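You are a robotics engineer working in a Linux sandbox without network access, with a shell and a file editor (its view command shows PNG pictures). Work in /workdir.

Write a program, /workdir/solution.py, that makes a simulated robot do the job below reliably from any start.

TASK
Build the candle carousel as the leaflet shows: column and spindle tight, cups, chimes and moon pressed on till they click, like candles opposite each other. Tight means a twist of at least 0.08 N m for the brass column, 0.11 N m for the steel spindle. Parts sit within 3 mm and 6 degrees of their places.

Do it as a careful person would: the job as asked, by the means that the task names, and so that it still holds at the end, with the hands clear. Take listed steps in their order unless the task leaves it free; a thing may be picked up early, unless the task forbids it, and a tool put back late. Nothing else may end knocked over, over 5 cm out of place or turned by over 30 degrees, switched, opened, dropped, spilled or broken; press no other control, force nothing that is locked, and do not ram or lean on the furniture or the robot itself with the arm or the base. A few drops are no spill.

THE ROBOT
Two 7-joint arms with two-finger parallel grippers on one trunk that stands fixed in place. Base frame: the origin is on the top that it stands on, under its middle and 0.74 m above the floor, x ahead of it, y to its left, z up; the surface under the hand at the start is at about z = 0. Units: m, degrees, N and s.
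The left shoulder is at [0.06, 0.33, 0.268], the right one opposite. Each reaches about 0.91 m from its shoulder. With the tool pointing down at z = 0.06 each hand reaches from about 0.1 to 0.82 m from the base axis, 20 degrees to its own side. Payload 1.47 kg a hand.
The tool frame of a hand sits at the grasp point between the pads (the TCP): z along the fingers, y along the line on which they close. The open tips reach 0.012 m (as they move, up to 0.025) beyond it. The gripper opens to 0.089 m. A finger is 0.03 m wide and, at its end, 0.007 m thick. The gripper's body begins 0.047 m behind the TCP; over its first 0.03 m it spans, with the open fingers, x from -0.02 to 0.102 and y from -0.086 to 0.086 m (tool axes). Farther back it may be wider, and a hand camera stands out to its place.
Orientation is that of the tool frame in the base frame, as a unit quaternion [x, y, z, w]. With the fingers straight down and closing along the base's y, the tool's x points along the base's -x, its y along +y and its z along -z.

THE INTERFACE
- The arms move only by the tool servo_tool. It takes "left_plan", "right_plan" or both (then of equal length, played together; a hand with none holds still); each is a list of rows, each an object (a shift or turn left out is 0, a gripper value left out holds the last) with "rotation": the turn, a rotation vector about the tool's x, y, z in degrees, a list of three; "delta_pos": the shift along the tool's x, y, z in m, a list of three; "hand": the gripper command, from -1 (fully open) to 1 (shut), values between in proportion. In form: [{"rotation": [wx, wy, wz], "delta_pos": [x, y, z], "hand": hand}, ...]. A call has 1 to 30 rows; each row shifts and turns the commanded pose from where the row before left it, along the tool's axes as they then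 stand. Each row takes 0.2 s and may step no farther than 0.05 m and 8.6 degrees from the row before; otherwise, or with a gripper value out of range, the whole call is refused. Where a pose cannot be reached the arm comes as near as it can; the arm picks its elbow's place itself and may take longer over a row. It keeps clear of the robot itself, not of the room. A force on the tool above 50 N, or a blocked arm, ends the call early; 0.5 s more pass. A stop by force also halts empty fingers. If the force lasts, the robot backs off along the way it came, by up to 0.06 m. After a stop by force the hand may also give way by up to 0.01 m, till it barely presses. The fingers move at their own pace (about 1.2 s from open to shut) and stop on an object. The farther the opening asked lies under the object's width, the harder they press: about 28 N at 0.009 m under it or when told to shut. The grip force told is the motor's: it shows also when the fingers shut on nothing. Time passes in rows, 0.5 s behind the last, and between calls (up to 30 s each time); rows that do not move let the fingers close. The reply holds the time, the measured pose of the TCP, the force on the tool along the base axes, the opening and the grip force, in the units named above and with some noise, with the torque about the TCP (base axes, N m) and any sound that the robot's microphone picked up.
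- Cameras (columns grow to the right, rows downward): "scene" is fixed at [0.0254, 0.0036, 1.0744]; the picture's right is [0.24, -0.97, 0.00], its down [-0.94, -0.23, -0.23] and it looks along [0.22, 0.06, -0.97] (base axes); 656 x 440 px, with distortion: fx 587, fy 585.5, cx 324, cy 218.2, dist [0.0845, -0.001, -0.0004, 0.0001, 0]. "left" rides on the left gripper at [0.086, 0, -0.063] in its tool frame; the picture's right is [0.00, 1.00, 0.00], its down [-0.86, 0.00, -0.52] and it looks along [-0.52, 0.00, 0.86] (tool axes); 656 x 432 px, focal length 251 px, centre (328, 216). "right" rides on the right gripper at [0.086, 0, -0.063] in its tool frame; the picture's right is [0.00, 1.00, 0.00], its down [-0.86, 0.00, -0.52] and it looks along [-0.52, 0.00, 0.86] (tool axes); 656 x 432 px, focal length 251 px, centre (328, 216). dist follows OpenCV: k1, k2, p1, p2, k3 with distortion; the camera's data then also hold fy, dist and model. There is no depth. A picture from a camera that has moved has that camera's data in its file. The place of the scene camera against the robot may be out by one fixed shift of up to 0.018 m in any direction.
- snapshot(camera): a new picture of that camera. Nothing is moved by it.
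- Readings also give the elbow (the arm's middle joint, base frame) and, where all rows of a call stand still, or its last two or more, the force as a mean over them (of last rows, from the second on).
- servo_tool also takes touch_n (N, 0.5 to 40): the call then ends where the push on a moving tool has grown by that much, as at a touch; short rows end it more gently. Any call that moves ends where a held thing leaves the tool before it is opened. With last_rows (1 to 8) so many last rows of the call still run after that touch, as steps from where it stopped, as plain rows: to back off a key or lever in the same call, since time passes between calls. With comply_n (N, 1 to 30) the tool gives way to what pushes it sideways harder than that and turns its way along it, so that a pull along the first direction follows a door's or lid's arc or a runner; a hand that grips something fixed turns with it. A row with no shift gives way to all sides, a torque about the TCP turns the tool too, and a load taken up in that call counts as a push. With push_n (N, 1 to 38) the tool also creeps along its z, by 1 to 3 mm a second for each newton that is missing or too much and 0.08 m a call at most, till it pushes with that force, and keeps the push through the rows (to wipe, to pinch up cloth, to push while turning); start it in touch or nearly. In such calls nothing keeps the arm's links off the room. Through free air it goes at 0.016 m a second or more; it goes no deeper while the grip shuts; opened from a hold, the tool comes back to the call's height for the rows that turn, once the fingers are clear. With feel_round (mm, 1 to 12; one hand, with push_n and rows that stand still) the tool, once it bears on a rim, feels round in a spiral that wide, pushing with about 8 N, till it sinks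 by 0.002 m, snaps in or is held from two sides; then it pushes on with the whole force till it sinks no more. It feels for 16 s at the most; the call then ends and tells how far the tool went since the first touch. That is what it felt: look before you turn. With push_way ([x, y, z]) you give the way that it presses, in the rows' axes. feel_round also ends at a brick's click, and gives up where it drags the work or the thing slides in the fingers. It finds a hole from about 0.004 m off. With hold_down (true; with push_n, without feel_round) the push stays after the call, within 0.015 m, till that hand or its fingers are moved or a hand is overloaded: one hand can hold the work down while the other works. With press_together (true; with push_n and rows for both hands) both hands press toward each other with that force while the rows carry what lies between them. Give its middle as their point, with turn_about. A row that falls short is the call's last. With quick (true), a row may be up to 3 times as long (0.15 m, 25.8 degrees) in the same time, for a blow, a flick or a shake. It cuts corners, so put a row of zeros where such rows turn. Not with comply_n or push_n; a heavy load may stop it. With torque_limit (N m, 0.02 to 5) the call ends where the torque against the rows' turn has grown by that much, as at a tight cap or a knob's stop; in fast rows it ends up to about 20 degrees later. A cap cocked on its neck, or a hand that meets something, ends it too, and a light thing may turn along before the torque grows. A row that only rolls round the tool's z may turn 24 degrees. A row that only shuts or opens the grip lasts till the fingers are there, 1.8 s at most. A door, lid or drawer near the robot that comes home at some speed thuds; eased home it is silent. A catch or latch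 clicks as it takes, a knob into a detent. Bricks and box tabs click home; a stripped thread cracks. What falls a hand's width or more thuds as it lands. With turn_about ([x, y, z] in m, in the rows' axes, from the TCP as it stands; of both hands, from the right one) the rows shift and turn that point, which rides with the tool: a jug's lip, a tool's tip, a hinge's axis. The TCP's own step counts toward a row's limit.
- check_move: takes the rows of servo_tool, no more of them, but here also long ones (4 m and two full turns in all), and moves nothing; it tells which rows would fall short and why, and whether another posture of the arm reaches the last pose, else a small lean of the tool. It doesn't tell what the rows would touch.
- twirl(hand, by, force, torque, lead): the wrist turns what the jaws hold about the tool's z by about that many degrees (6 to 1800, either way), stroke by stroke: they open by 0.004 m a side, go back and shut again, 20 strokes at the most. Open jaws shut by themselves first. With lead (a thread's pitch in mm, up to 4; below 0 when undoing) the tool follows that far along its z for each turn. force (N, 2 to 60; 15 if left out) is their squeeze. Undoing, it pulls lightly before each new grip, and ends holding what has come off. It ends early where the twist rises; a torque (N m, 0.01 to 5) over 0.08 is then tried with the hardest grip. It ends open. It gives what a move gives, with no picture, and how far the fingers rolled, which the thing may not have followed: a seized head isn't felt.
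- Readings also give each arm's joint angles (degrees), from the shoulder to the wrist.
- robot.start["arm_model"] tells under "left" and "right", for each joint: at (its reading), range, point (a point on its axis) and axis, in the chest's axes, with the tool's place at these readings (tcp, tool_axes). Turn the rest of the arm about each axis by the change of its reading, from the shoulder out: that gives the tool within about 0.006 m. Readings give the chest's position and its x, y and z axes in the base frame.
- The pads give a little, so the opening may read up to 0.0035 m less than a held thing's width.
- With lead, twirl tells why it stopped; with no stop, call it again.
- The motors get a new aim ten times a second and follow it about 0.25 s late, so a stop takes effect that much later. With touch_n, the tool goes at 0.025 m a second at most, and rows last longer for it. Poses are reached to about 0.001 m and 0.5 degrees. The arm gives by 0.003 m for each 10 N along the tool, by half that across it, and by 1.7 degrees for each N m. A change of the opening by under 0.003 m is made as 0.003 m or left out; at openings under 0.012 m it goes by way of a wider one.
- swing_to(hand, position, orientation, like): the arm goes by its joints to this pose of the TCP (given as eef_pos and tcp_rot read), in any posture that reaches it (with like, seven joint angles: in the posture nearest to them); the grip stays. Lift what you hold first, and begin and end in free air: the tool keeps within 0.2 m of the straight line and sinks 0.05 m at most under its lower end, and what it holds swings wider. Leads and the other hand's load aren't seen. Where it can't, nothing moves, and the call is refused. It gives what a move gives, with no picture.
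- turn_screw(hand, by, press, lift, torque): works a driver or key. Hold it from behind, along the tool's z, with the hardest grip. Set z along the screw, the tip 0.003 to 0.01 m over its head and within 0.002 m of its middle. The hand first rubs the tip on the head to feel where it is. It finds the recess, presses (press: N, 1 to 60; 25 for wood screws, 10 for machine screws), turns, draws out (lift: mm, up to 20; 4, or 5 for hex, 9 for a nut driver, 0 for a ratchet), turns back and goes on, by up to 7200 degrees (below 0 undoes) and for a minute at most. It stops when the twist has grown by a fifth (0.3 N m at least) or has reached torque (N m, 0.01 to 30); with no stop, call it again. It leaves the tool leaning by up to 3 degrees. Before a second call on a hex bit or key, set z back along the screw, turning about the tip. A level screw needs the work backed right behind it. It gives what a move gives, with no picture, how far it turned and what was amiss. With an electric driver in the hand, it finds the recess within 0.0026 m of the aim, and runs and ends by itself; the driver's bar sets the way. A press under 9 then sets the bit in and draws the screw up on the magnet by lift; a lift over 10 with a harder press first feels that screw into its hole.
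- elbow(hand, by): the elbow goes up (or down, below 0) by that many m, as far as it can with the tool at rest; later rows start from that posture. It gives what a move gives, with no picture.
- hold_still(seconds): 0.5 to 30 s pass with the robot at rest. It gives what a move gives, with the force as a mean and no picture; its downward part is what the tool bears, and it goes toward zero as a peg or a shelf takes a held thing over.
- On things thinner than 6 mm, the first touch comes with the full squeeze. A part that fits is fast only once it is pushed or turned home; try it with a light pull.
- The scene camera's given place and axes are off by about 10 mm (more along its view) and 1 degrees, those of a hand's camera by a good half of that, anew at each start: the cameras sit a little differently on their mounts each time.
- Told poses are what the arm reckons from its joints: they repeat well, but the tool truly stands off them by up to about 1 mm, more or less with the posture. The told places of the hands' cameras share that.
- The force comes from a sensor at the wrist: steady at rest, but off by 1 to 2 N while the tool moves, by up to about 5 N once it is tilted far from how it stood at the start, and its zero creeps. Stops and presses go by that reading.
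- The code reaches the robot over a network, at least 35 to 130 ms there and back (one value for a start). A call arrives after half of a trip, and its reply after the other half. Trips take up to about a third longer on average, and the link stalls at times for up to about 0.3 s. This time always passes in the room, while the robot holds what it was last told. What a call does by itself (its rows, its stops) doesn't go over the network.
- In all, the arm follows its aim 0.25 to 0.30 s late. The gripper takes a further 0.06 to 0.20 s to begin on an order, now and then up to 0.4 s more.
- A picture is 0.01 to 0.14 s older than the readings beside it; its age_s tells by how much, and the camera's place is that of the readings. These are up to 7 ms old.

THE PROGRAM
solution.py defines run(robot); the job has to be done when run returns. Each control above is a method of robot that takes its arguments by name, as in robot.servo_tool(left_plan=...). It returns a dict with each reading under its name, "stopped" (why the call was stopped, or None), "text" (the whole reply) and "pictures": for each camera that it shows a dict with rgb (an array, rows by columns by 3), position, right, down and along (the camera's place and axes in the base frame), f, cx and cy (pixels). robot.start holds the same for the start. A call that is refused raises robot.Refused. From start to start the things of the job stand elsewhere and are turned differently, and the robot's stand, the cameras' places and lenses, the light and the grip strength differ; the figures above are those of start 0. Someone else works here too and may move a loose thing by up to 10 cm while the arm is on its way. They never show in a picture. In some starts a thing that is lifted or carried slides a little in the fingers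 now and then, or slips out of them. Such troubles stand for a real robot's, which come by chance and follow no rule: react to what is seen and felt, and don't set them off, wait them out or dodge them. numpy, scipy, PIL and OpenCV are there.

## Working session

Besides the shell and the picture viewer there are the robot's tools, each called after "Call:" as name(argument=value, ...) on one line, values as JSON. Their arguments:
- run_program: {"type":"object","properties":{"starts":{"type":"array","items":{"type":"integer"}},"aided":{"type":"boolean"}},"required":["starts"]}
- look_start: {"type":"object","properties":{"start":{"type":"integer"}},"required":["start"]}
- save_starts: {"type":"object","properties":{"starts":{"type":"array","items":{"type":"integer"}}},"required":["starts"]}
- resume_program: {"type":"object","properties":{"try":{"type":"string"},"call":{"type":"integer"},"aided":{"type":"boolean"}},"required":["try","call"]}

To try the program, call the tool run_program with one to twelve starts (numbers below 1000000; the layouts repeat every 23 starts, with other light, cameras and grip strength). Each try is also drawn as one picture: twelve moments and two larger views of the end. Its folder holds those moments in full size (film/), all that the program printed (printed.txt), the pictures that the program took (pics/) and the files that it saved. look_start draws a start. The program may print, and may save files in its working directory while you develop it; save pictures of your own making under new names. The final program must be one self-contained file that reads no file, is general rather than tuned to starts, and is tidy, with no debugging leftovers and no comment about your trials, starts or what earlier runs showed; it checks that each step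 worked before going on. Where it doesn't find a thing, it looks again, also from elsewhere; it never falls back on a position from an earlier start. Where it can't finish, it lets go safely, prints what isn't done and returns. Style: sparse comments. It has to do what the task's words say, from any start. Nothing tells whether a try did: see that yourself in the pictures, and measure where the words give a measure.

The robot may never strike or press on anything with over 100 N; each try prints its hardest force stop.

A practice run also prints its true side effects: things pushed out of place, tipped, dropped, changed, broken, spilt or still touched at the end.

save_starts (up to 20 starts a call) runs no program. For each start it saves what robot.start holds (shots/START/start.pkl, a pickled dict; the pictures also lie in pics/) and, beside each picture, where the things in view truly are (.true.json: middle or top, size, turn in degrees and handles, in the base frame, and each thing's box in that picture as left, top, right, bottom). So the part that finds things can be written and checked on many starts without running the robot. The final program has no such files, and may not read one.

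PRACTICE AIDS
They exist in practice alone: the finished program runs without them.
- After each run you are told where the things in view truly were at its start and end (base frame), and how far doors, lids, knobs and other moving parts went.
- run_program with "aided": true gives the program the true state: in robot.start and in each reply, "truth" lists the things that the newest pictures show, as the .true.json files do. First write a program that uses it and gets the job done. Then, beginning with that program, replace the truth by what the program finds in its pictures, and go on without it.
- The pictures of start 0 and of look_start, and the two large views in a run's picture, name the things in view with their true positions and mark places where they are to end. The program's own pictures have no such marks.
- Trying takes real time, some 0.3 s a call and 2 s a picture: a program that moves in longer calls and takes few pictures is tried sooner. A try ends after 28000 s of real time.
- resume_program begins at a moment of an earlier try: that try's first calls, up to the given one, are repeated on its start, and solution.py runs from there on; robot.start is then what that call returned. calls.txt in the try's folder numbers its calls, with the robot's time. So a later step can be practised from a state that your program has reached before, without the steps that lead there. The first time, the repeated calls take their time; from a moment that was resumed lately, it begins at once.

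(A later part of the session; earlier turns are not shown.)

```bash
cd /workdir; cat dev/src/g_hand.py dev/src/h_find.py
```

```text
# ---------------------------------------------------------------- the hands

CAMERA_TURN = Rotation.from_euler("zy", [90, -31.15], degrees=True).as_matrix()
CAMERA_PLACE = {"left": (0.0862, 0, -0.0639), "right": (0.0862, 0, -0.0617)}
WIDE = 0.0887


class Trouble(Exception):
    """A step that didn't work."""


class Hand:
    """T is the tool as the joints tell it, aim as it is commanded; sag leads from T to where it truly hangs."""

    def __init__(self, cell, name, model):
        self.cell, self.name, self.side = cell, name, 1 if name == "left" else -1
        self.arm = Arm(model, shift(*cell.robot.start["chest position"]))
        self.camera, self.mount = frame(CAMERA_TURN, CAMERA_PLACE[name]), Pose()
        self.held = self.grip = self.grasp = self.aim = None
        self.sag, self.ceiling, self.backing = np.eye(4), 0.0, 0.0

    @property
    def other(self):
        return self.cell.hands[OTHER[self.name]]

    @property
    def tool(self):
        return self.T @ self.sag

    def read(self, reply):
        def reading(what):
            return np.array(reply[f"{self.name}_{what}"])

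        self.q, self.opening = reading("joint angles"), float(reading("opening"))
        self.T = frame(Rotation.from_quat(reading("tcp_rot")).as_matrix(), reading("eef_pos"))
        self.moment = reading("moment")
        self.force = np.array(reply.get(f"{self.name}_mean force", reading("contact_force")))
        if self.aim is None or apart(self.aim, self.T)[0] > 0.005 + 0.0004 * norm(self.force):
            self.aim = self.T
        if self.held:
            self.held.T = self.tool @ self.grip

    def gripper(self):
        return Body(gripper_shape(round(self.opening / MM)), self.tool)

    def load(self):
        return self.held and Body(self.held.shape, self.grip)

    def row_to(self, T):
        """One row, as finely as the arm takes it."""
        step = untwist(inv(self.aim) @ T)
        by, about = step[:3].round(4), np.degrees(step[3:]).round(1)
        self.aim = self.aim @ twist(np.r_[by, np.radians(about)])
        return {"delta_pos": by.tolist(), "rotation": about.tolist()}

    def servo(self, poses, rest=0, **options):
        """Commands the poses one after the other; tells whether a limit among the options ended that."""
        poses = poses + [None] * rest
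        for i in range(0, len(poses), 30):
            start = self.aim
            rows = [{} if T is None else self.row_to(T) for T in poses[i:i + 30]]
            end = self.aim
            stopped = self.cell.call("servo_tool", **{f"{self.name}_plan": rows}, **options)["stopped"]
            if stopped and "row's line" in stopped:
                run, gone = end[:3, 3] - start[:3, 3], self.T[:3, 3] - start[:3, 3]
                self.aim = between(start, end, gone @ run / (run @ run + 1e-12))
            elif stopped:
                self.aim = self.T
            if stopped and "asked" not in stopped:
                raise Trouble(f"the {self.name} hand was stopped: {stopped}")
            if stopped:
                return True
        return False

    def line(self, target, step=0.04, **options):
        return self.servo(steps(self.aim, target @ inv(self.sag), step, 8), **options)

    def move(self, by, **options):
        return self.line(moved(self.aim @ self.sag, by), **options)

    def roll(self, degrees, lead=0.0, **options):
        turns = np.linspace(0, degrees, int(abs(degrees) / 23.8) + 2)[1:]
        return self.servo([self.aim @ turn(EZ, a) @ shift(0, 0, lead * a / 360) for a in turns], **options)

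    def free_roll(self, way):
        """How far the tool can roll in one of the two ways."""
        rising = way * self.arm.axes[6] @ self.arm.tool[:3, 2] > 0
        room = (self.arm.high[6] - self.q[6] if rising else self.q[6] - self.arm.low[6]) - 25
        space = Space(self, skip=[p for p in self.cell.parts if norm(p.T[:2, 3] - self.T[:2, 3]) < 0.01])
        blocked = [a - 15 for a in np.arange(15, room + 15, 15) if space.tool(self.T @ turn(EZ, way * a), self.opening) < 0]
        return way * max(0, min([room, *blocked]))

    def jaws(self, opening):
        if abs(opening - self.opening) > 0.002 or not opening:
            command = float(np.clip(1 - 2 * opening / WIDE, -1, 1))
            self.cell.call("servo_tool", **{f"{self.name}_plan": [{"hand": command}]})

    def close_on(self, part, grasp):
        self.jaws(0)
        if not -0.003 < self.opening - grasp.width < 0.002:
            width = self.opening
            self.jaws(max(grasp.wide, width + 0.008))
            raise Trouble(f"the fingers closed to {width / MM:.0f} mm, not on the {part.kind}")
        grip = inv(self.tool) @ part.T
        self.grip = shift(y=-apply(grip, grasp.centre)[1]) @ grip
        self.held, self.grasp, part.shape = part, grasp, shape_of(part.kind)

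    def let_go(self):
        part, self.held = self.held, None
        self.jaws(self.grasp.loose)
        return part

    def shove(self, goal, most, zero):
        """Presses down in small steps, giving way sideways, until it clicks, is past the goal or has that force."""
        for _ in range(24):
            force, miss = self.force - zero, goal[:3, 3] - self.tool[:3, 3]
            if self.cell.clicked or force[2] > most or miss[2] > (0.005 if most > 20 else -0.0004):
                break
            aside = 0.14 * MM * force + 0.5 * (miss - miss.clip(-0.5 * MM, 0.5 * MM))
            self.move((*aside[:2], -0.0018 if most > 20 else -0.0012), rest=2)
        self.line(moved(self.tool, 0.0003 * EZ), step=0.005, rest=2)

    def swing(self, q):
        self.aim, self.sag = self.arm.pose(q)[0], np.eye(4)
        try:
            reply = self.cell.call("swing_to", hand=self.name, position=self.aim[:3, 3].tolist(), like=q.tolist(),
                                   orientation=Rotation.from_matrix(self.aim[:3, :3]).as_quat().tolist())
        except self.cell.robot.Refused:
            self.aim = self.T
            return False
        if reply["stopped"]:
            self.aim = self.T
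            raise Trouble(f"the {self.name} hand was stopped: {reply['stopped']}")
        return True

    def glide(self, goal):
        """Joint-wise straight to the goal, in as many swings as keep the tool near its chords."""
        path = self.arm.pose(np.linspace(self.q, goal, 13))[:, :3, 3]
        bulge = norm(np.cross(path - path[0], unit(path[-1] - path[0] + 1e-6))).max()
        sag = min(path[0, 2], path[-1, 2]) - path[:, 2].min()
        if bulge < 0.16 and sag < 0.035 and self.swing(goal):
            return True
        middle = (self.q + goal) / 2
        return np.abs(goal - self.q).max() > 12 and self.glide(middle) and self.glide(goal)

    def withdraw(self):
        """Backs out of where the fingers are and rises to the height from which the hand came down."""
        backing, self.backing = self.backing, 0.0
        if backing:
            self.move(-backing * self.T[:3, 2], step=0.015)
        if self.ceiling > self.T[2, 3] + 0.003:
            self.move((self.ceiling - self.T[2, 3]) * EZ, step=0.025 if self.held else 0.035)
        self.ceiling = 0.0

    def travel(self, way):
        """Goes to the top of the way, above all loose things; tells whether it got there."""
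        self.withdraw()
        space = Space(self, extra=[slab((-300, 900), (-900, 900), (0, self.cell.level() / MM - 12))])
        for goal in way.postures[:3]:
            for route in itertools.islice(space.routes(self.q, goal, self.opening, self.load()), 2):
                start = self.q
                if all(self.glide(q) for q in route):
                    self.ceiling = way.high[2, 3]
                    return True
                if np.abs(self.q - start).max() > 2:
                    break
        return False

    def follow(self, way):
        if not (way and self.travel(way)):
            raise Trouble(f"the {self.name} hand found no free way")

    def park(self, busy=None):
        """Goes aside; farther if the other hand is to be busy at a point on this side."""
        self.withdraw()
        spots = [(0.3, 0.32, 0.3), (0.36, 0.32, 0.36)]
        if busy is not None and busy[1] * self.side > 0.1:
            spots = sorted([(0.2, 0.68, 0.3), (0.52, 0.36, 0.42), (0.2, 0.36, 0.6)], key=lambda spot: -abs(spot[0] - busy[0]))
        places = [moved(pointing(-yaw * self.side, 60 * (z > 0.5)), (x, y * self.side, z)) for x, y, z in spots for yaw in (30, -30, 90)]
        for _ in range(2):
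            if any(apart(T, self.T)[0] < 0.01 for T in places):
                return
            space = Space(self)
            if any((way := space.way([T], self.opening, self.load())) and self.travel(way) for T in places):
                return
            if self.other.T[1, 3] * self.side > 0.1 and not self.other.held:
                self.other.park()
        raise Trouble(f"the {self.name} hand found no way aside")

    def facing(self, point, distance, attitude):
        """The tool's pose in which the camera sees the point clear of the fingers."""
        camera = attitude @ self.camera
        return moved(attitude, point - distance * camera[:3, :3] @ unit((0, -0.24, 1)) - camera[:3, 3])

    def snap(self):
        view = View(self.cell.call("snapshot", camera=self.name)["pictures"][self.name], self.mount)
        self.sag = inv(self.T) @ view.told @ inv(self.camera)
        place = shift(0, self.opening / 2, tip_of(self.opening))
        view.fingers = [Body(shape_of("finger"), self.tool @ turn(EZ, a) @ place) for a in (0, 180)]
        view.gripper = Body(gripper_shape(round(self.opening / MM), camera=False), self.tool)
        view.screens = [self.other.gripper()]
        view.screens += [Body(Balls(h.arm.balls(h.q)[0], BALL_RADIUS)) for h in (self, self.other)]
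        if self.held:
            self.held.T = self.tool @ self.grip
        return view

    def calibrate(self, view):
        """Finds where the camera sits on the hand from the dark outline of the fingers."""
        lines = []
        for finger in view.fingers:
            index, trust = view.contour(finger, most=140)
            lines.append(view.lines(finger, index[(trust == 1) & (finger.shape.at[index, 2] > -0.025)]))
        local, _, normal = map(np.vstack, zip(*lines))
        guesses = np.array(list(itertools.product(np.arange(-0.022, 0.023, 0.002), repeat=3)))
        uv, light = view.pixels(local - guesses[:, None]), np.log(view.rgb.mean(2) + 8)
        contrast = np.clip(view.sample(uv + 4 * normal, light) - view.sample(uv - 4 * normal, light), 0, 0.7)
        self.mount.T = self.mount.T @ shift(*guesses[contrast.mean(1).argmax()])
        fit([(view, finger) for finger in view.fingers], {self.mount: doubt(6, 0.7)}, reaches=(6, 4, 3, 2, 1.5))


# ---------------------------------------------------------------- finding things

# Weights on log red, green and blue by which each material stands out from wood.
TINTS = {"brass": (-2.8, 5.6, -2.8), "copper": (3.3, -4.3, 1), "purple": (2, -4, 2), "black": (-2, -1, 2),
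         "pale": (-5.5, -2.2, 5.5), "dull": (0, 0, -3.5), "pine": (-4, 6, 0), "paper": (-2.5, 0.5, 2.5)}


class Search:
    """Looks for things of one material in several views."""

    def __init__(self, views, material, screens=()):
        self.views, self.rng, self.images = views, np.random.default_rng(0), []
        weights = np.float32([TINTS[material], TINTS["pale"], (1, 1, 1)])
        for view in views:
            image = cv2.transform(np.log(cv2.GaussianBlur(view.rgb, (0, 0), 0.5) + 8), weights)
            image[view.covered(screens)] = np.nan
            self.images.append(image)

    def near(self, point, most=5):
        """The same search in the closest views that show the point."""
        ball = point + 0.015 * SIGHTS[None, ::20]
        shown = [i for i in range(len(self.views)) if np.isfinite(self.tint(i, ball)).mean() > 0.4]
        shown = sorted(shown, key=lambda i: norm(self.views[i].eye() - point))[:most]
        search = copy.copy(self)
        search.views, search.images = [self.views[i] for i in shown], [self.images[i] for i in shown]
        return search

    def sample(self, i, local):
        uv = self.views[i].pixels(local).astype(np.float32)
        return cv2.remap(self.images[i], uv[..., 0], uv[..., 1], cv2.INTER_LINEAR, borderValue=(np.nan,) * 3)

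    def tint(self, i, points):
        return self.sample(i, apply(inv(self.views[i].camera()), points))[..., 0]

    def score(self, shape, poses, width):
        """How well the shape's outline parts the material from its surroundings in each of the poses."""
        points, normals, lengths = shape.silhouettes
        pairs = np.concatenate([points - width * normals, points + width * normals], 1).astype(np.float32)
        total = np.zeros(len(poses))
        for i, view in enumerate(self.views):
            T = (inv(view.camera()) @ poses).astype(np.float32)
            middle = T[:, :3, :3] @ shape.middle + T[:, :3, 3]
            sight = ((-middle[:, None] @ T[:, :3, :3])[:, 0] @ SIGHTS.T).argmax(1)
            seen = self.sample(i, pairs[sight] @ T[:, :3, :3].transpose(0, 2, 1) + T[:, None, :3, 3])
            step = np.subtract(*np.split(seen, 2, 1))
            contrast = np.clip(step[..., 0], -0.3, 1)
            if shape.radius < 0.06:
                # Metal also shows glints and dark reflections.
                other = np.minimum(1, np.maximum(step[..., 1], np.abs(step[..., 2])))
                contrast += np.maximum(0, np.where(contrast > -0.3, 0.7 * other - contrast, 0))
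            total += np.nan_to_num(contrast - 0.3).mean(1) * lengths[sight] * np.minimum(1, 0.3 / norm(middle))
        return total

    def climb(self, shape, poses, sigma, width, lines, rounds=7):
        """The best of the poses that are unlike each other, each improved by random steps of sigma that shrink."""
        poses, kept = poses[np.argsort(-self.score(shape, poses, width))[:40 * lines]], []
        size = min(shape.radius, 0.06)
        marks = np.c_[poses[:, :3, :3] @ shape.middle + poses[:, :3, 3], size * poses[:, :3, 2],
                      size * poses[:, :3, 0] * shape.turned]
        for i in range(len(poses)):
            if len(kept) < lines and (not kept or norm(marks[kept] - marks[i]).min() > 0.4 * size):
                kept.append(i)
        poses = poses[kept]
        for scale in np.geomspace(1, 0.25, rounds):
            step = self.rng.normal(size=(len(poses), 36, 6)) * sigma * scale * self.rng.random((len(poses), 36, 1))
            step[:, 0] = 0
            tries = jogged(np.repeat(poses, 36, 0), shape.middle, step.reshape(-1, 6))
            scores = self.score(shape, tries, width * scale ** 0.7).reshape(-1, 36)
            poses, best = tries[36 * np.arange(len(poses)) + scores.argmax(1)], scores.max(1)
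        return poses[np.argsort(-best)], np.sort(best)[::-1]

    def standing(self, shape, xs, ys, yaws=(0,)):
        """Likely poses of a large thing that stands on the table."""
        grid = np.array(list(itertools.product(np.arange(*xs, 0.014), np.arange(*ys, 0.014), yaws)))
        poses = np.tile(np.eye(4), (len(grid), 1, 1))
        poses[:, :3, :3], poses[:, :2, 3] = Rotation.from_euler("z", grid[:, 2:], degrees=True).as_matrix(), grid[:, :2]
        return self.climb(shape, poses, spread((10, 10, 0), (0, 0, 3)), 0.012, lines=6)[0]

    def seeds(self, floor, xs, ys):
        """Places in the area where the views agree that the material shows, the clearest first."""
        grid = np.stack(np.meshgrid(np.arange(*xs, 0.005), np.arange(*ys, 0.005), [0.0]), -1)[:, :, 0]
        grid[..., 2] = floor(grid)
        heights = np.array([0.005, 0.014, 0.03, 0.055])
        points = np.vstack([grid + height * EZ for height in heights]).astype(np.float32)
        total, count = np.zeros(points.shape[:2]), np.zeros(points.shape[:2])
        for view, image in zip(self.views, self.images):
            tint = image[..., 0]
            if np.isnan(tint[::8, ::8]).all():
                continue
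            usual = np.nanmedian(tint[::8, ::8])
            small = np.clip(np.nan_to_num(tint[2::4, 2::4] - usual) * 30 + 128, 0, 255).astype(np.uint8)
            usual = usual + (cv2.resize(cv2.medianBlur(small, 25).astype(np.float32), tint.shape[::-1]) - 128) / 30
            local = apply(inv(view.camera()), points)
            uv = view.pixels(local).astype(np.float32)
            shown = cv2.remap(np.clip(tint - usual, 0.1, 0.8), uv[..., 0], uv[..., 1], cv2.INTER_LINEAR, borderValue=np.nan)
            weight = ~np.isnan(shown) * np.minimum(1, 0.35 / norm(local)) ** 2
            total += np.nan_to_num(np.log(10 * shown)) * weight
            count += weight
        levels = np.array([cv2.GaussianBlur(level ** 3, (0, 0), 1.0) for level in np.split(total / (count + 0.7), 4)])
        clear = levels.max(0)
        peaks = (clear == cv2.dilate(clear, np.ones((7, 7), np.uint8))) & (clear > 0.25)
        return (grid[peaks] + heights[levels.argmax(0)[peaks], None] * EZ)[np.argsort(-clear[peaks])]

    def lying(self, kind, seed, floor):
        """Likely shapes and poses of a part at the seed: upright, in a hole, in its other rests, and leaning."""
        whole, level, found = shape_of(kind), KINDS[kind][2], []
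        downs, share = whole.rests
        ways = [(whole, True, 0, 1), (whole, False, 0, 2), (whole, False, 0.4, 1)]
        if level and floor(seed) > 0.016:
            ways.append((shape_of(kind, level), True, 0, 1))
        for shape, upright, scatter, keep in ways:
            n = (600 if shape.turned else 200) // (1 + upright)
            down = unit(downs[self.rng.choice(len(downs), n, p=share) * (not upright)] + scatter * self.rng.normal(size=(n, 3)))
            tilts = Rotation.from_rotvec(unit(np.cross(down, -EZ) + (1e-9, 0, 0)) * np.radians(angle(down, -EZ))[:, None])
            poses = np.tile(np.eye(4), (n, 1, 1))
            poses[:, :3, :3] = (Rotation.from_euler("z", self.rng.uniform(0, 7, (n, 1))) * tilts).as_matrix()
            inner = (shape.middle + shape.skin[self.rng.integers(len(shape.skin), size=n)]) / 2
            poses[:, :3, 3] = seed + 0.004 * self.rng.normal(size=(n, 3)) - (poses[:, :3, :3] @ inner[:, :, None])[..., 0]
            poses[:, 2, 3] -= hovering(shape, poses, floor)
            sigma = spread((6, 6, 5), 20) if scatter else spread((6, 6, 0), (0, 0, 20) if upright else (6, 6, 20))
            poses, scores = self.climb(shape, poses, sigma, 0.004, 3 * keep)
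            found += [(score, shape, T) for score, T in zip(scores[:keep], poses)]
        return [(shape, T) for score, shape, T in found if score > max(0, 0.65 * max(f[0] for f in found))]

    def spun(self, shape, T):
        """Likely poses that come of T by a good turn about one of the shape's own axes."""
        axes = T[:3, :3].T[self.rng.integers(3 if shape.turned else 2, size=400)]
        step = np.c_[0.003 * self.rng.normal(size=(400, 3)), axes * self.rng.uniform(0.5, 5.8, (400, 1))]
        poses = jogged(np.tile(T, (400, 1, 1)), shape.skin.mean(0), step)
        return self.climb(shape, poses, spread(4, 20), 0.003, 8)[0][:3]

    def parted(self, body, others):
        """The share of the body's outline along which the material ends."""
        shares = []
        for i, view in enumerate(self.views):
            index, trust = view.contour(body, others, 140)
            if (trust == 1).sum() > 5:
                local, _, normal = view.lines(body, index[trust == 1])
                across = np.c_[normal, np.zeros(len(normal))] * 0.002
                inside, outside = self.sample(i, np.stack([local - across, local + across]))[..., 0]
                shares += list(np.clip((inside - outside) / 0.4, 0, 1)[np.isfinite(inside - outside)])
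        return np.sum(shares) / (len(shares) + 10)


def jogged(poses, pivot, steps):
    """Each pose shifted, and turned about its point pivot, along the base's axes."""
    out = poses.copy()
    out[:, :3, :3] = Rotation.from_rotvec(steps[:, 3:]).as_matrix() @ poses[:, :3, :3]
    out[:, :3, 3] += steps[:, :3] + (poses[:, :3, :3] - out[:, :3, :3]) @ pivot
    return out


def hovering(shape, poses, floor):
    """How high the shape is above what lies under it."""
    corners = shape.skin[::1 + len(shape.skin) // 80] @ poses[:, :3, :3].transpose(0, 2, 1) + poses[:, None, :3, 3]
    return (corners[..., 2] - floor(corners)).min(1)
```

```bash
cd /workdir; cat dev/src/i_scene.py dev/src/j_grasp.py dev/src/k_plan.py
```

```text
# ---------------------------------------------------------------- what is where

def slab(xs, ys, zs, spacing=400):
    return Body(Solid([block(xs, ys, zs)], spacing))


def easel(T, half):
    return Body(Solid([np.vstack([block((-1, 260), (-half, half), (0,)), block((145, 150), (-half, half), (260,))])], 30), T)


def merit_of(part):
    return part.merit


def view_doubts(views, mm):
    return {view.error: doubt(mm, 0.12) for view in views}


class Part(Body):
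    """A part that is fitted has a host, and a seat in the host's frame."""

    def __init__(self, kind, T, shape=None):
        super().__init__(shape or shape_of(kind), T)
        self.kind, self.merit, self.host, self.seat = kind, 0.0, None, None

    def doubt(self, mm, tilt, yaw):
        return doubt(mm, (tilt, tilt, yaw if self.shape.turned else 1e-3), shift(*self.shape.middle))


class Scene:
    def __init__(self):
        self.parts, self.boards, self.base = [], [], None
        self.room = [slab((-300, 900), (-900, 900), (-50, 0)), slab((-120, 85), (-60, 60), (0, 135), 12),
                     slab((-110, 25), (-30, 30), (0, 900), 40)]
        self.wall, self.leaflet = slab((-900, 900), (455, 900), (0, 1500)), easel(shift(0.46), 400)
        self.clutter = [slab((100, 550), (-500, 455), (0, 110), 60)]

    @property
    def fixtures(self):
        return [*self.room, self.wall, self.leaflet, *self.boards, *self.clutter]

    def solids(self, *without):
        return [body for body in (*self.boards, self.leaflet, *self.parts) if body not in without]

    def fitted(self, kind):
        return [part for part in self.parts if part.kind == kind and (part.host or part is self.base)]

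    def loose(self, kind):
        return [part for part in self.parts if part.kind == kind and not part.host]

    def missing(self):
        return [kind for kind, (_, count, _) in KINDS.items() if sum(part.kind == kind for part in self.parts) < count]

    def unfitted(self):
        return [kind for kind in JOINTS for _ in range(KINDS[kind][1] - len(self.fitted(kind)))]

    def level(self):
        """The height that no loose part reaches, wherever it is put."""
        return 0.018 + max([0.05] + [2 * shape_of(kind).middle[2] for kind in self.unfitted()])

    def top(self):
        return max(part.skin()[:, 2].max() for part in self.parts if part.host or part is self.base)

    def floor(self, points):
        """Height of the surface under each point."""
        height = np.zeros(points.shape[:-1])
        for board in self.boards:
            height[(np.abs(apply(inv(board.T), points)[..., :2]) < (0.145, 0.12)).all(-1)] = 0.018
        if self.base:
            height[norm(points[..., :2] - self.base.T[:2, 3]) < 0.075] = 0.014
        return height

    def seats(self, kind):
        """The places still free for a kind of part, as hosts and poses on them."""
        joint = JOINTS[kind]
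        hosts = self.fitted(joint.host)
        if joint.host == "cup":
            bar = inv(self.fitted("bar")[0].T)
            hosts = [cup for cup in hosts if (np.prod(apply(bar, cup.T[:3, 3])[:2]) > 0) == (kind == "purple candle")]
        spots = [turn(EZ, bearing) @ shift(joint.radius * MM, 0, joint.level * MM) for bearing in joint.bearings]
        return [(host, spot) for host in hosts for spot in spots
                if not any(part.host is host and norm(part.seat[:3, 3] - spot[:3, 3]) < 0.006 for part in self.parts)]

    def attach(self, part, host, seat):
        part.host, part.seat = host, seat if part.shape.turned else shift(*seat[:3, 3])
        self.parts.append(self.parts.pop(self.parts.index(part)))
        self.settle()

    def settle(self):
        for part in self.parts:
            if part.host:
                part.T = part.host.T @ part.seat

    def keep_turn(self, part):
        """Takes over how the bar or the hub is seen to be turned on its seat."""
        seen = inv(part.host.T) @ part.T if part.host else None
        if part.kind == "bar":
            part.seat = upright(part.seat[:3, 3], yaw_of(seen))
        if part.kind == "hub":
            part.seat = frame(seen[:3, :3], apply(part.seat, HUB_PIVOT) - seen[:3, :3] @ HUB_PIVOT)

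    def locate_wall(self, views):
        """The side wall is where wood on the table meets paler plaster above it."""
        search, ys = Search(views, "paper"), np.arange(0.42, 0.85, 0.004)
        foot = np.stack(np.meshgrid(np.linspace(0.15, 0.7, 24), ys, [0.0]), -1)[:, :, 0]
        steps = [search.tint(i, foot + 0.012 * EZ) - search.tint(i, foot - 0.012 * EY) for i in range(len(views))]
        steps = np.clip(np.hstack(steps), -0.3, 0.8)
        step = np.nansum(steps, 1) / (np.isfinite(steps).sum(1) + 10)
        if step.max() > 0.2:
            self.wall = slab((-900, 900), (ys[step > 0.8 * step.max()].mean() / MM - 6, 1000), (0, 1500))

    def locate_base(self, views):
        search = Search(views, "black", [self.leaflet])
        base = Part("base", search.standing(shape_of("base"), (0.12, 0.52), (-0.3, 0.25))[0])
        fit([(view, base) for view in views], {base: doubt((8, 8, 0.01), 0.01)}, reaches=(6, 4, 3))
        search, yaws = Search(views, "brass"), np.arange(0, 90, 1.5)
        pins = np.array([apply(base.T @ turn(EZ, yaw + 45), circle(0.058, 0.019, n=4)) for yaw in yaws])
        glint = np.hstack([search.tint(i, pins) for i in range(len(views))])
        base.T = base.T @ turn(EZ, yaws[np.nansum(np.abs(glint - np.nanmedian(glint)).clip(max=1), 1).argmax()])
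        return base

    def locate_fixtures(self, views):
        """Finds the base, the boards and the leaflet, and with them where the cameras truly sit."""
        base, pine, paper = self.locate_base(views), Search(views, "pine"), Search(views, "paper")
        things = [Body(shape_of("board"), pine.standing(shape_of("board"), (0.2, 0.47), ys)[0])
                  for ys in ((0.03, 0.5), (-0.55, -0.05))]
        things += [Body(shape_of("leaflet"), paper.standing(shape_of("leaflet"), (0.42, 0.62), (-0.3, 0.3))[0]), base]
        doubts = {thing: doubt((10, 10, 0.2), (0.03, 0.03, 3)) for thing in things}
        doubts.update({view.mount: doubt(6, 0.7) for view in views})
        fit([(view, thing) for view in views for thing in (*things, *view.fingers)], {**doubts, **view_doubts(views, 0.3)},
            reaches=(9, 6, 4, 3, 2, 1.5), most=140)
        if min(rating(views, thing)[0] for thing in things) < 0.55:
            return False
        self.boards = [Body(Solid([block((-145, 145), (-120, 120), (0, 18))], 12), thing.T) for thing in things[:2]]
        self.leaflet, self.base, self.clutter, self.parts = easel(things[2].T, 213), base, [], [base]
        return True

    def judge(self, search, kind, shape, T):
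        """A part of the kind fitted to the views from T, with its merit."""
        part, others = Part(kind, T, shape), self.solids()
        fit([(view, part) for view in search.views], {part: part.doubt((4, 4, 2), 6, 6)}, others, (4, 2.5, 1.5), 140)
        merit, weight = rating(search.views, part, others)
        gap = abs(hovering(shape, part.T[None], self.floor)[0])
        part.merit = merit * min(1, search.parted(part, others) / 0.5) * weight / (weight + 0.2)
        part.merit += 0.03 * (tilt_of(part.T) < 8) - min(0.1, 20 * max(0, gap - 0.002))
        return part

    def match(self, search, kinds, seed, known=None):
        """The likeliest part at the seed; one that is known already is also tried turned about."""
        tries = [(kind, *guess) for kind in kinds for guess in search.lying(kind, seed, self.floor)]
        if known:
            tries += [(known.kind, shape_of(known.kind), T) for T in search.spun(shape_of(known.kind), known.T)]
        best = max([*(self.judge(search, *guess) for guess in tries), *[known] * bool(known)], key=merit_of, default=None)
        if best and best.merit > 0.4 and best is not known and best.shape is shape_of(best.kind):
            over = jogged(best.T[None], best.shape.skin.mean(0), np.r_[0, 0, 0, np.pi * best.T[:3, 0]][None])[0]
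            best = max(best, self.judge(search, best.kind, best.shape, over), key=merit_of)
        return best

    def taken(self, points):
        """Whether a good share of the points lies in a part that is known."""
        return any(np.mean(part.shape.depth(apply(inv(part.T), points)).min(-1) < 0.004) > 0.35
                   for part in self.parts if part is not self.base)

    def searching(self, views, material):
        return Search(views, material, [self.leaflet, self.wall, *self.room[1:]])

    def identify(self, views):
        """Looks in the views for every part that is missing."""
        def wanted(seed):
            return [kind for kind in self.missing() if KINDS[kind][0] == material and not self.taken(seed)]

        def accept(part, least):
            if part.merit > least and part.kind in self.missing() and not self.taken(part.skin()):
                self.parts.append(part)

        for material in dict.fromkeys(KINDS[kind][0] for kind in self.missing()):
            search, doubtful = self.searching(views, material), []
            for seed in search.seeds(self.floor, (-0.03, 0.66), (-0.6, self.wall.shape.corners[:, 1].min()))[:25]:
                part = self.match(search.near(seed), wanted(seed), seed)
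                if part:
                    accept(part, 0.66)
                    doubtful.append([seed, part])
            for most in (6, 3, 3):
                doubtful = sorted((pair for pair in doubtful if wanted(pair[0])), key=lambda pair: -pair[1].merit)
                for pair in doubtful[:most]:
                    seed, part = pair
                    if kinds := wanted(seed):
                        pair[1] = self.match(search.near(seed), kinds, seed, part if part.kind in kinds else None) or part
                        accept(pair[1], 0.62)
            for seed, part in sorted(doubtful, key=lambda pair: -pair[1].merit):
                accept(part, 0.38)


# ---------------------------------------------------------------- how parts are held and joined (sizes in mm)

# A part goes on its host at a level, at a radius and at one of the bearings, turned by any multiple of yaw.
# It first meets the host at the height clear over its seat, and has entered once it is lower than mouth.
Joint = collections.namedtuple("Joint", "host level radius bearings yaw clear mouth click torque", defaults=(False, 0))
JOINTS = {
    "column": Joint("base", 14, 0, [0], 30, 10.6, 6.5, torque=0.08),
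    "bar": Joint("column", 75, 0, [0], 90, 23.5, 10),
    "spindle": Joint("bar", 14.3, 0, [0], 30, 9.2, 7.4, torque=0.11),
    "chime": Joint("bar", 6.7, 41, [0, 180], 15, 11, 7, click=True),
    "cup": Joint("base", 14, 58, [45, 135, 225, 315], 15, 9.5, 6, click=True),
    "purple candle": Joint("cup", 13, 0, [0], 15, 14.5, 11),
    "white candle": Joint("cup", 13, 0, [0], 15, 14.5, 11),
    "hub": Joint("spindle", 54.7, 0, [0], 30, 17.7, 13),
    "vane": Joint("hub", 20.7, 18.8, [0, 72, 144, 216, 288], 360, 12.5, 10),
    "moon": Joint("hub", 21.7, 0, [0], 20, 11.6, 7, click=True),
}
HUB_PIVOT = np.array([0, 0, 0.0177])

# Where the fingers can close on a part: the middle, the axis (r for any radius), the width, and how far past
# the middle the tips may reach.
PINCHES = {
    "column": [((0, 0, z), "r", 17.7, (2, 5)) for z in (12, 28, 55)],
    "bar": [((0, 0, 6.7), "z", 13.5, (2, 6)), ((0, 0, 9), "y", 17.6, (0, 5)),
            *(((x, 0, 3.4), axis, width, (0, 2.4)) for x in (-24, 24) for axis, width in (("y", 11.2), ("z", 6.7))),
            *(((x, 0, 3.4), "y", 11.2, (0, 2.4)) for x in (-42, 42))],
    "spindle": [((0, 0, z), "r", 16.1, (2, 5)) for z in (8, 25)],
    "chime": [((0, 0, 22), "r", 12.3, (2, 4.5)), ((0, 0, 2), "r", 33.5, (1, 5))],
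    "cup": [((0, 0, z), "r", width, (2, 4.5)) for z, width in ((21, 19.2), (5.5, 16.9), (12, 32))],
    "candle": [((0, 0, z), "r", 12.8, (2, 4.5)) for z in (20, 45, 75)],
    "hub": [((0, 0, 28), "r", 6, (2, 4.5)), ((0, 0, 5), "r", 51.8, (2, 6))],
    "vane": [*(((x, 0, 6.75), "blade", 1.4, (-8, -4, 1)) for x in (42, 56)), ((8, 0, 6.5), "z", 13, (0, 2)),
             ((0, 0, -8.5), "x", 5.6, (1, 4)), ((0, 0, -8.5), "y", 5.8, (1, 4)), ((5.2, 0, 11), "x", 15.8, (1.8,))],
    "moon": [((0, 0, 7), "r", 13.7, (2, 4.5)), ((-7, 0, 33), "y", 3.5, (0, 6))],
}

# The grasps in which a part can be fitted: middle, axis and width, the tool's lean, offset and depth, and a cost.
HOLDS = {
    "column": [((0, 0, 62), "r", 17.7, 0, 0, 11, 0)],
    "bar": [*(((0, 0, 7.5), "y", 17.6, lean, offset, depth, cost) for lean, offset, depth, cost in
              ((0, 0, 5.5, 0), (0, 9, 5.5, 0.3), (0, -9, 5.5, 0.3), (20, -4, 2, 0.6), (-20, 4, 2, 0.6))),
            *(((x, 0, 4), "y", 11.2, 0, 0, 2.8, 1) for x in (27, -27))],
    "spindle": [((0, 0, 29), "r", 16.1, 0, 0, 11, 0)],
    "chime": [((0, 0, 22), "r", 12.3, 0, 0, 5.6, 0)],
    "cup": [((0, 0, 21), "r", 19.2, 0, 5, 6.9, 0)],
    "candle": [((0, 0, 83), "r", 12.8, 0, 0, 11, 0)],
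    "hub": [((0, 0, 28), "r", 6, 0, 0, 5.4, 0)],
    "vane": [((5, 0, 9), "y", 5.8, 30, -9.6, 4.4, 0), ((5, 0, 9), "y", 5.8, -27, 2.9, 1.7, 0),
             *(((5.2, 0, 11), "x", 15.8, -28, offset, 1.8, 2) for offset in (0, 9, -9))],
    "moon": [((-7, 0, 30), "y", 3.5, 0, 7, 13.4, 0)],
}
CLOSING = {"x": [turn(EZ, 90)], "y": [np.eye(4)], "z": [turn(EX, 90)], "blade": [turn(EX, 118)],
           "r": [turn(EZ, a) for a in range(0, 360, 15)]}


class Grasp:
    """The tool in a part's frame; grasps of one family differ only by a turn about the part's axis."""

    def __init__(self, centre, attitude, width, offset, depth, flip, cost, family=None):
        self.centre, self.width, self.cost, self.family = np.array(centre) * MM, width * MM, cost, family
        self.wide, self.loose = max(self.width + 0.01, 0.014), max(self.width + 0.008, 0.0135)
        place = shift(offset * MM, 0, tip_of(self.width) - depth * MM)
        self.T = shift(*self.centre) @ attitude @ place @ np.diag([flip, flip, 1, 1]) @ DOWN

    def fits(self, shape):
        """Whether the fingers can come in and close without meeting the rest of the part."""
        local = apply(inv(self.T), shape.skin)
        shut, wide = gripper_shape(round(self.width / MM + 2)), gripper_shape(round(self.wide / MM))
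        return shut.depth(local).min() > 0 and min(wide.depth(local + back * EZ).min() for back in (0, 0.02)) > MM

    def doubt(self, mm, degrees):
        """A held part can slide along the pads and turn between them, and hardly otherwise."""
        return doubt((mm, 0.25, mm), (0.7, degrees, 0.7), frame(self.T[:3, :3], self.centre))


@functools.cache
def holds_of(kind):
    return [Grasp(centre, closing @ turn(EY, lean), width, offset, depth, flip, cost, (number, flip))
            for number, (centre, axis, width, lean, offset, depth, cost) in enumerate(HOLDS[kind.split()[-1]])
            for closing in CLOSING[axis] for flip in (1, -1)]


def pinches_of(part):
    """All grasps from above on the part as it lies."""
    up, grasps = part.T[2, :3], []
    level = np.degrees(np.arctan2(up[1], up[0]))
    for centre, axis, width, depths in PINCHES[part.kind.split()[-1]]:
        spins = range(0, 180, 30) if abs(up[2]) > 0.85 else (0, -20, 20)
        for closing in [turn(EZ, level + spin) for spin in spins] if axis == "r" else CLOSING[axis]:
            for attitude in (closing @ turn(EY, lean) for lean in range(0, 360, 15)):
                if up @ attitude[:3, 2] > 0.55:
                    grasps += [Grasp(centre, attitude, width, offset, depth, flip, abs(offset) / 40 + (max(depths) - depth) / 10)
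                               for offset in (-11, 0, 11) for depth in depths for flip in (1, -1)]
    return grasps


def clearance(a, b):
    """The room between two bodies."""
    return min(one.shape.depth(apply(inv(one.T), two.skin())).min() for one, two in ((a, b), (b, a)))


def cramped(spare, enough=0.005):
    return 2 * max(0, 1 - spare / enough)


def cheapest(options, tries):
    """The cheapest of the first few options, each of which begins with its cost."""
    return min(itertools.islice(options, tries), key=lambda option: option[0], default=None)


def ranked(options):
    return sorted(options, key=lambda option: option[0])


# ---------------------------------------------------------------- choosing grasps, seats and viewpoints

def picks(hand, part, grasps, usable):
    """The usable grasps that the hand can take on the part as it lies: cost, grasp, way and length of the run-in."""
    cell, space, options = hand.cell, Space(hand, skip=[part]), []
    resting = moved(part.T, np.clip(-hovering(part.shape, part.T[None], cell.floor)[0], 0, 0.002) * EZ)
    for grasp in grasps:
        tool = resting @ grasp.T
        if tool[2, 2] < -0.35 and (spare := space.tool(tool, grasp.width)) > 0:
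            if (spare := min(spare, space.tool(tool, grasp.wide))) > 0:
                cost = grasp.cost + 2 * (1 + tool[2, 2]) + cramped(spare) / 2 + cell.luck()
                options.append((cost + abs(wrapped(yaw_of(tool @ inv(hand.T)))) / 360, grasp, tool))
    for cost, grasp, tool in itertools.islice((option for option in ranked(options) if usable(option[1])), 60):
        hang = apply(tool, gripper_shape(round(grasp.width / MM)).corners)[:, 2].min() - part.skin()[:, 2].min()
        for run in (0.03, 0.1):
            start = tool @ shift(0, 0, -run)
            if space.sweep([tool, start], grasp.wide) > 0:
                poses = [start, tool, moved(tool, 0.06 * EZ)]
                if way := space.way(poses, grasp.wide, above=cell.level() + max(0, hang), margin=0.001):
                    yield cost + way.cost, grasp, way, run
                    break


def seatings(hand, part, grasp, grip):
    """The seats on which the hand can set the part in this grip: cost, host, seat and way."""
    cell, joint = hand.cell, JOINTS[part.kind]
    space, others, options = Space(hand, skip=[part]), cell.solids(part), []
    weights = sum(vane.seat[:2, 0] for vane in cell.fitted("vane"))
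    for (host, spot), yaw in itertools.product(cell.seats(part.kind), range(0, 360, joint.yaw)):
        seat = spot @ turn(EZ, yaw)
        tool = host.T @ seat @ inv(grip)
        spare = space.tool(tool, grasp.loose)
        if spare > -0.001 and (spare := min(spare, space.tool(tool, grasp.width))) > -0.001:
            eye = apply(tool, hand.camera[:3, 3]) + 0.02 * EZ
            mouth = apply(host.T @ seat, circle(0.007, joint.clear * MM + 0.003, n=8))
            cost = cramped(spare) + 2 * hidden(eye, mouth, [o for o in others if o is not host]).mean()
            cost += abs(wrapped(yaw_of(tool @ inv(hand.T)))) / 720
            options.append((cost + (norm(weights + seat[:2, 0]) if part.kind == "vane" else 0), host, seat, tool))
    for cost, host, seat, tool in ranked(options):
        hover = moved(tool, (joint.clear + 6) * MM * EZ)
        if way := space.way([hover, tool], grasp.loose, Body(shape_of(part.kind), grip), cell.top() + 0.008, -0.001):
            yield cost + way.cost, host, seat, way


def takeovers(kind, grasp, grip):
    """The holds that this grip leaves free for the other hand, with their costs."""
    shut, wide = (Body(gripper_shape(round(opening / MM)), inv(grip)) for opening in (grasp.width, grasp.wide))
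    for hold in holds_of(kind):
        spare = np.inf
        for back, fingers in ((0, shut), (0, wide), (0.02, shut), (0.05, shut)):
            if spare > 0.0025:
                spare = min(spare, clearance(Body(gripper_shape(round(hold.wide / MM)), hold.T @ shift(0, 0, -back)), fingers))
        if spare > 0.0025:
            yield hold.cost + cramped(spare), hold


def meetings(giver, part, grasp, grip):
    """Where the other hand can take the part over in a hold: cost, hold, the giver's pose and its way."""
    taker, load, space = giver.other, Body(shape_of(part.kind), grip), Space(giver, skip=[part])
    for cost, hold in ranked(takeovers(part.kind, grasp, grip))[:4]:
        mine, theirs = inv(grip)[:3, 2], hold.T[:3, 2]
        across = unit(theirs - mine) * giver.side
        up = unit(np.cross(across, np.cross(-mine - theirs + 1e-3 * hold.T[:3, 0], across)))
        level = frame(np.array([np.cross(across, up), across, up]))
        places = [(z / 0.1 + abs(y - 0.17 * giver.side) / 0.3 + (abs(yaw) + abs(pitch) + abs(roll)) / 70,
                   moved(turn(EZ, yaw) @ turn(EY, pitch) @ turn(EX, roll) @ level @ shift(*-hold.centre), (x, y, z)))
                  for x in (0.3, 0.38) for y in (-0.2, 0, 0.2) for z in (0.14, 0.19, 0.26, 0.34)
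                  for yaw in (0, -35, 35) for pitch in (0, -35, 35) for roll in (0, -20, 20)]
        tries = 0
        for extra, T in ranked(places):
            tool, start = T @ inv(grip), T @ hold.T @ shift(0, 0, -0.05)
            if tries > 25 or min(space.tool(tool, grasp.wide, load), space.tool(start, hold.wide)) < 0.015:
                continue
            tries += 1
            way = space.way([tool, tool @ shift(0, 0, -0.05)], grasp.wide, load)
            if way and apart(way.high, tool)[0] < 0.03:
                posture = giver.arm.follow(way.postures[:1], [way.high, tool])[0, -1]
                theirs = Space(taker, [part], (), posture, grasp.width).way([start, T @ hold.T], hold.wide, margin=0.001)
                if theirs:
                    yield cost + extra + way.cost + theirs.cost, hold, tool, way._replace(postures=way.postures[:1])
                    tries += 8


def viewpoints(hand, points, distance, heading, leans, unlike, subjects):
    """Poses from which the hand's camera sees the points, from another side than the eyes in unlike; with their ways."""
    space, middle, options = Space(hand), points.mean(0), []
    others = [*hand.cell.solids(*subjects), *hand.cell.room[1:], hand.other.gripper(),
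              Body(Balls(hand.other.arm.balls(hand.other.q)[0], BALL_RADIUS))]
    for yaw, (number, lean) in itertools.product(range(0, 360, 20), enumerate(leans)):
        eye = apply(hand.facing(middle, distance, pointing(heading + yaw, lean)), hand.camera[:3, 3])
        cost = 5 * hidden(eye, points, others).mean() + abs(wrapped(yaw)) / 120 + 0.25 * number
        cost += sum(max(0, 55 - angle(eye - middle, other - middle)) / 12 for other in unlike)
        options += [(cost + 3 * (far - 1), hand.facing(middle, distance * far, pointing(heading + yaw, lean)))
                    for far in (1, 1.2, 1.5)]
    free = (T for _, T in ranked(options) if space.tool(T, hand.opening) > 0.015)
    for T in itertools.islice(free, 40):
        if way := space.way([T], hand.opening, margin=0.012):
            if way.cost < 4:
                yield T, way
```

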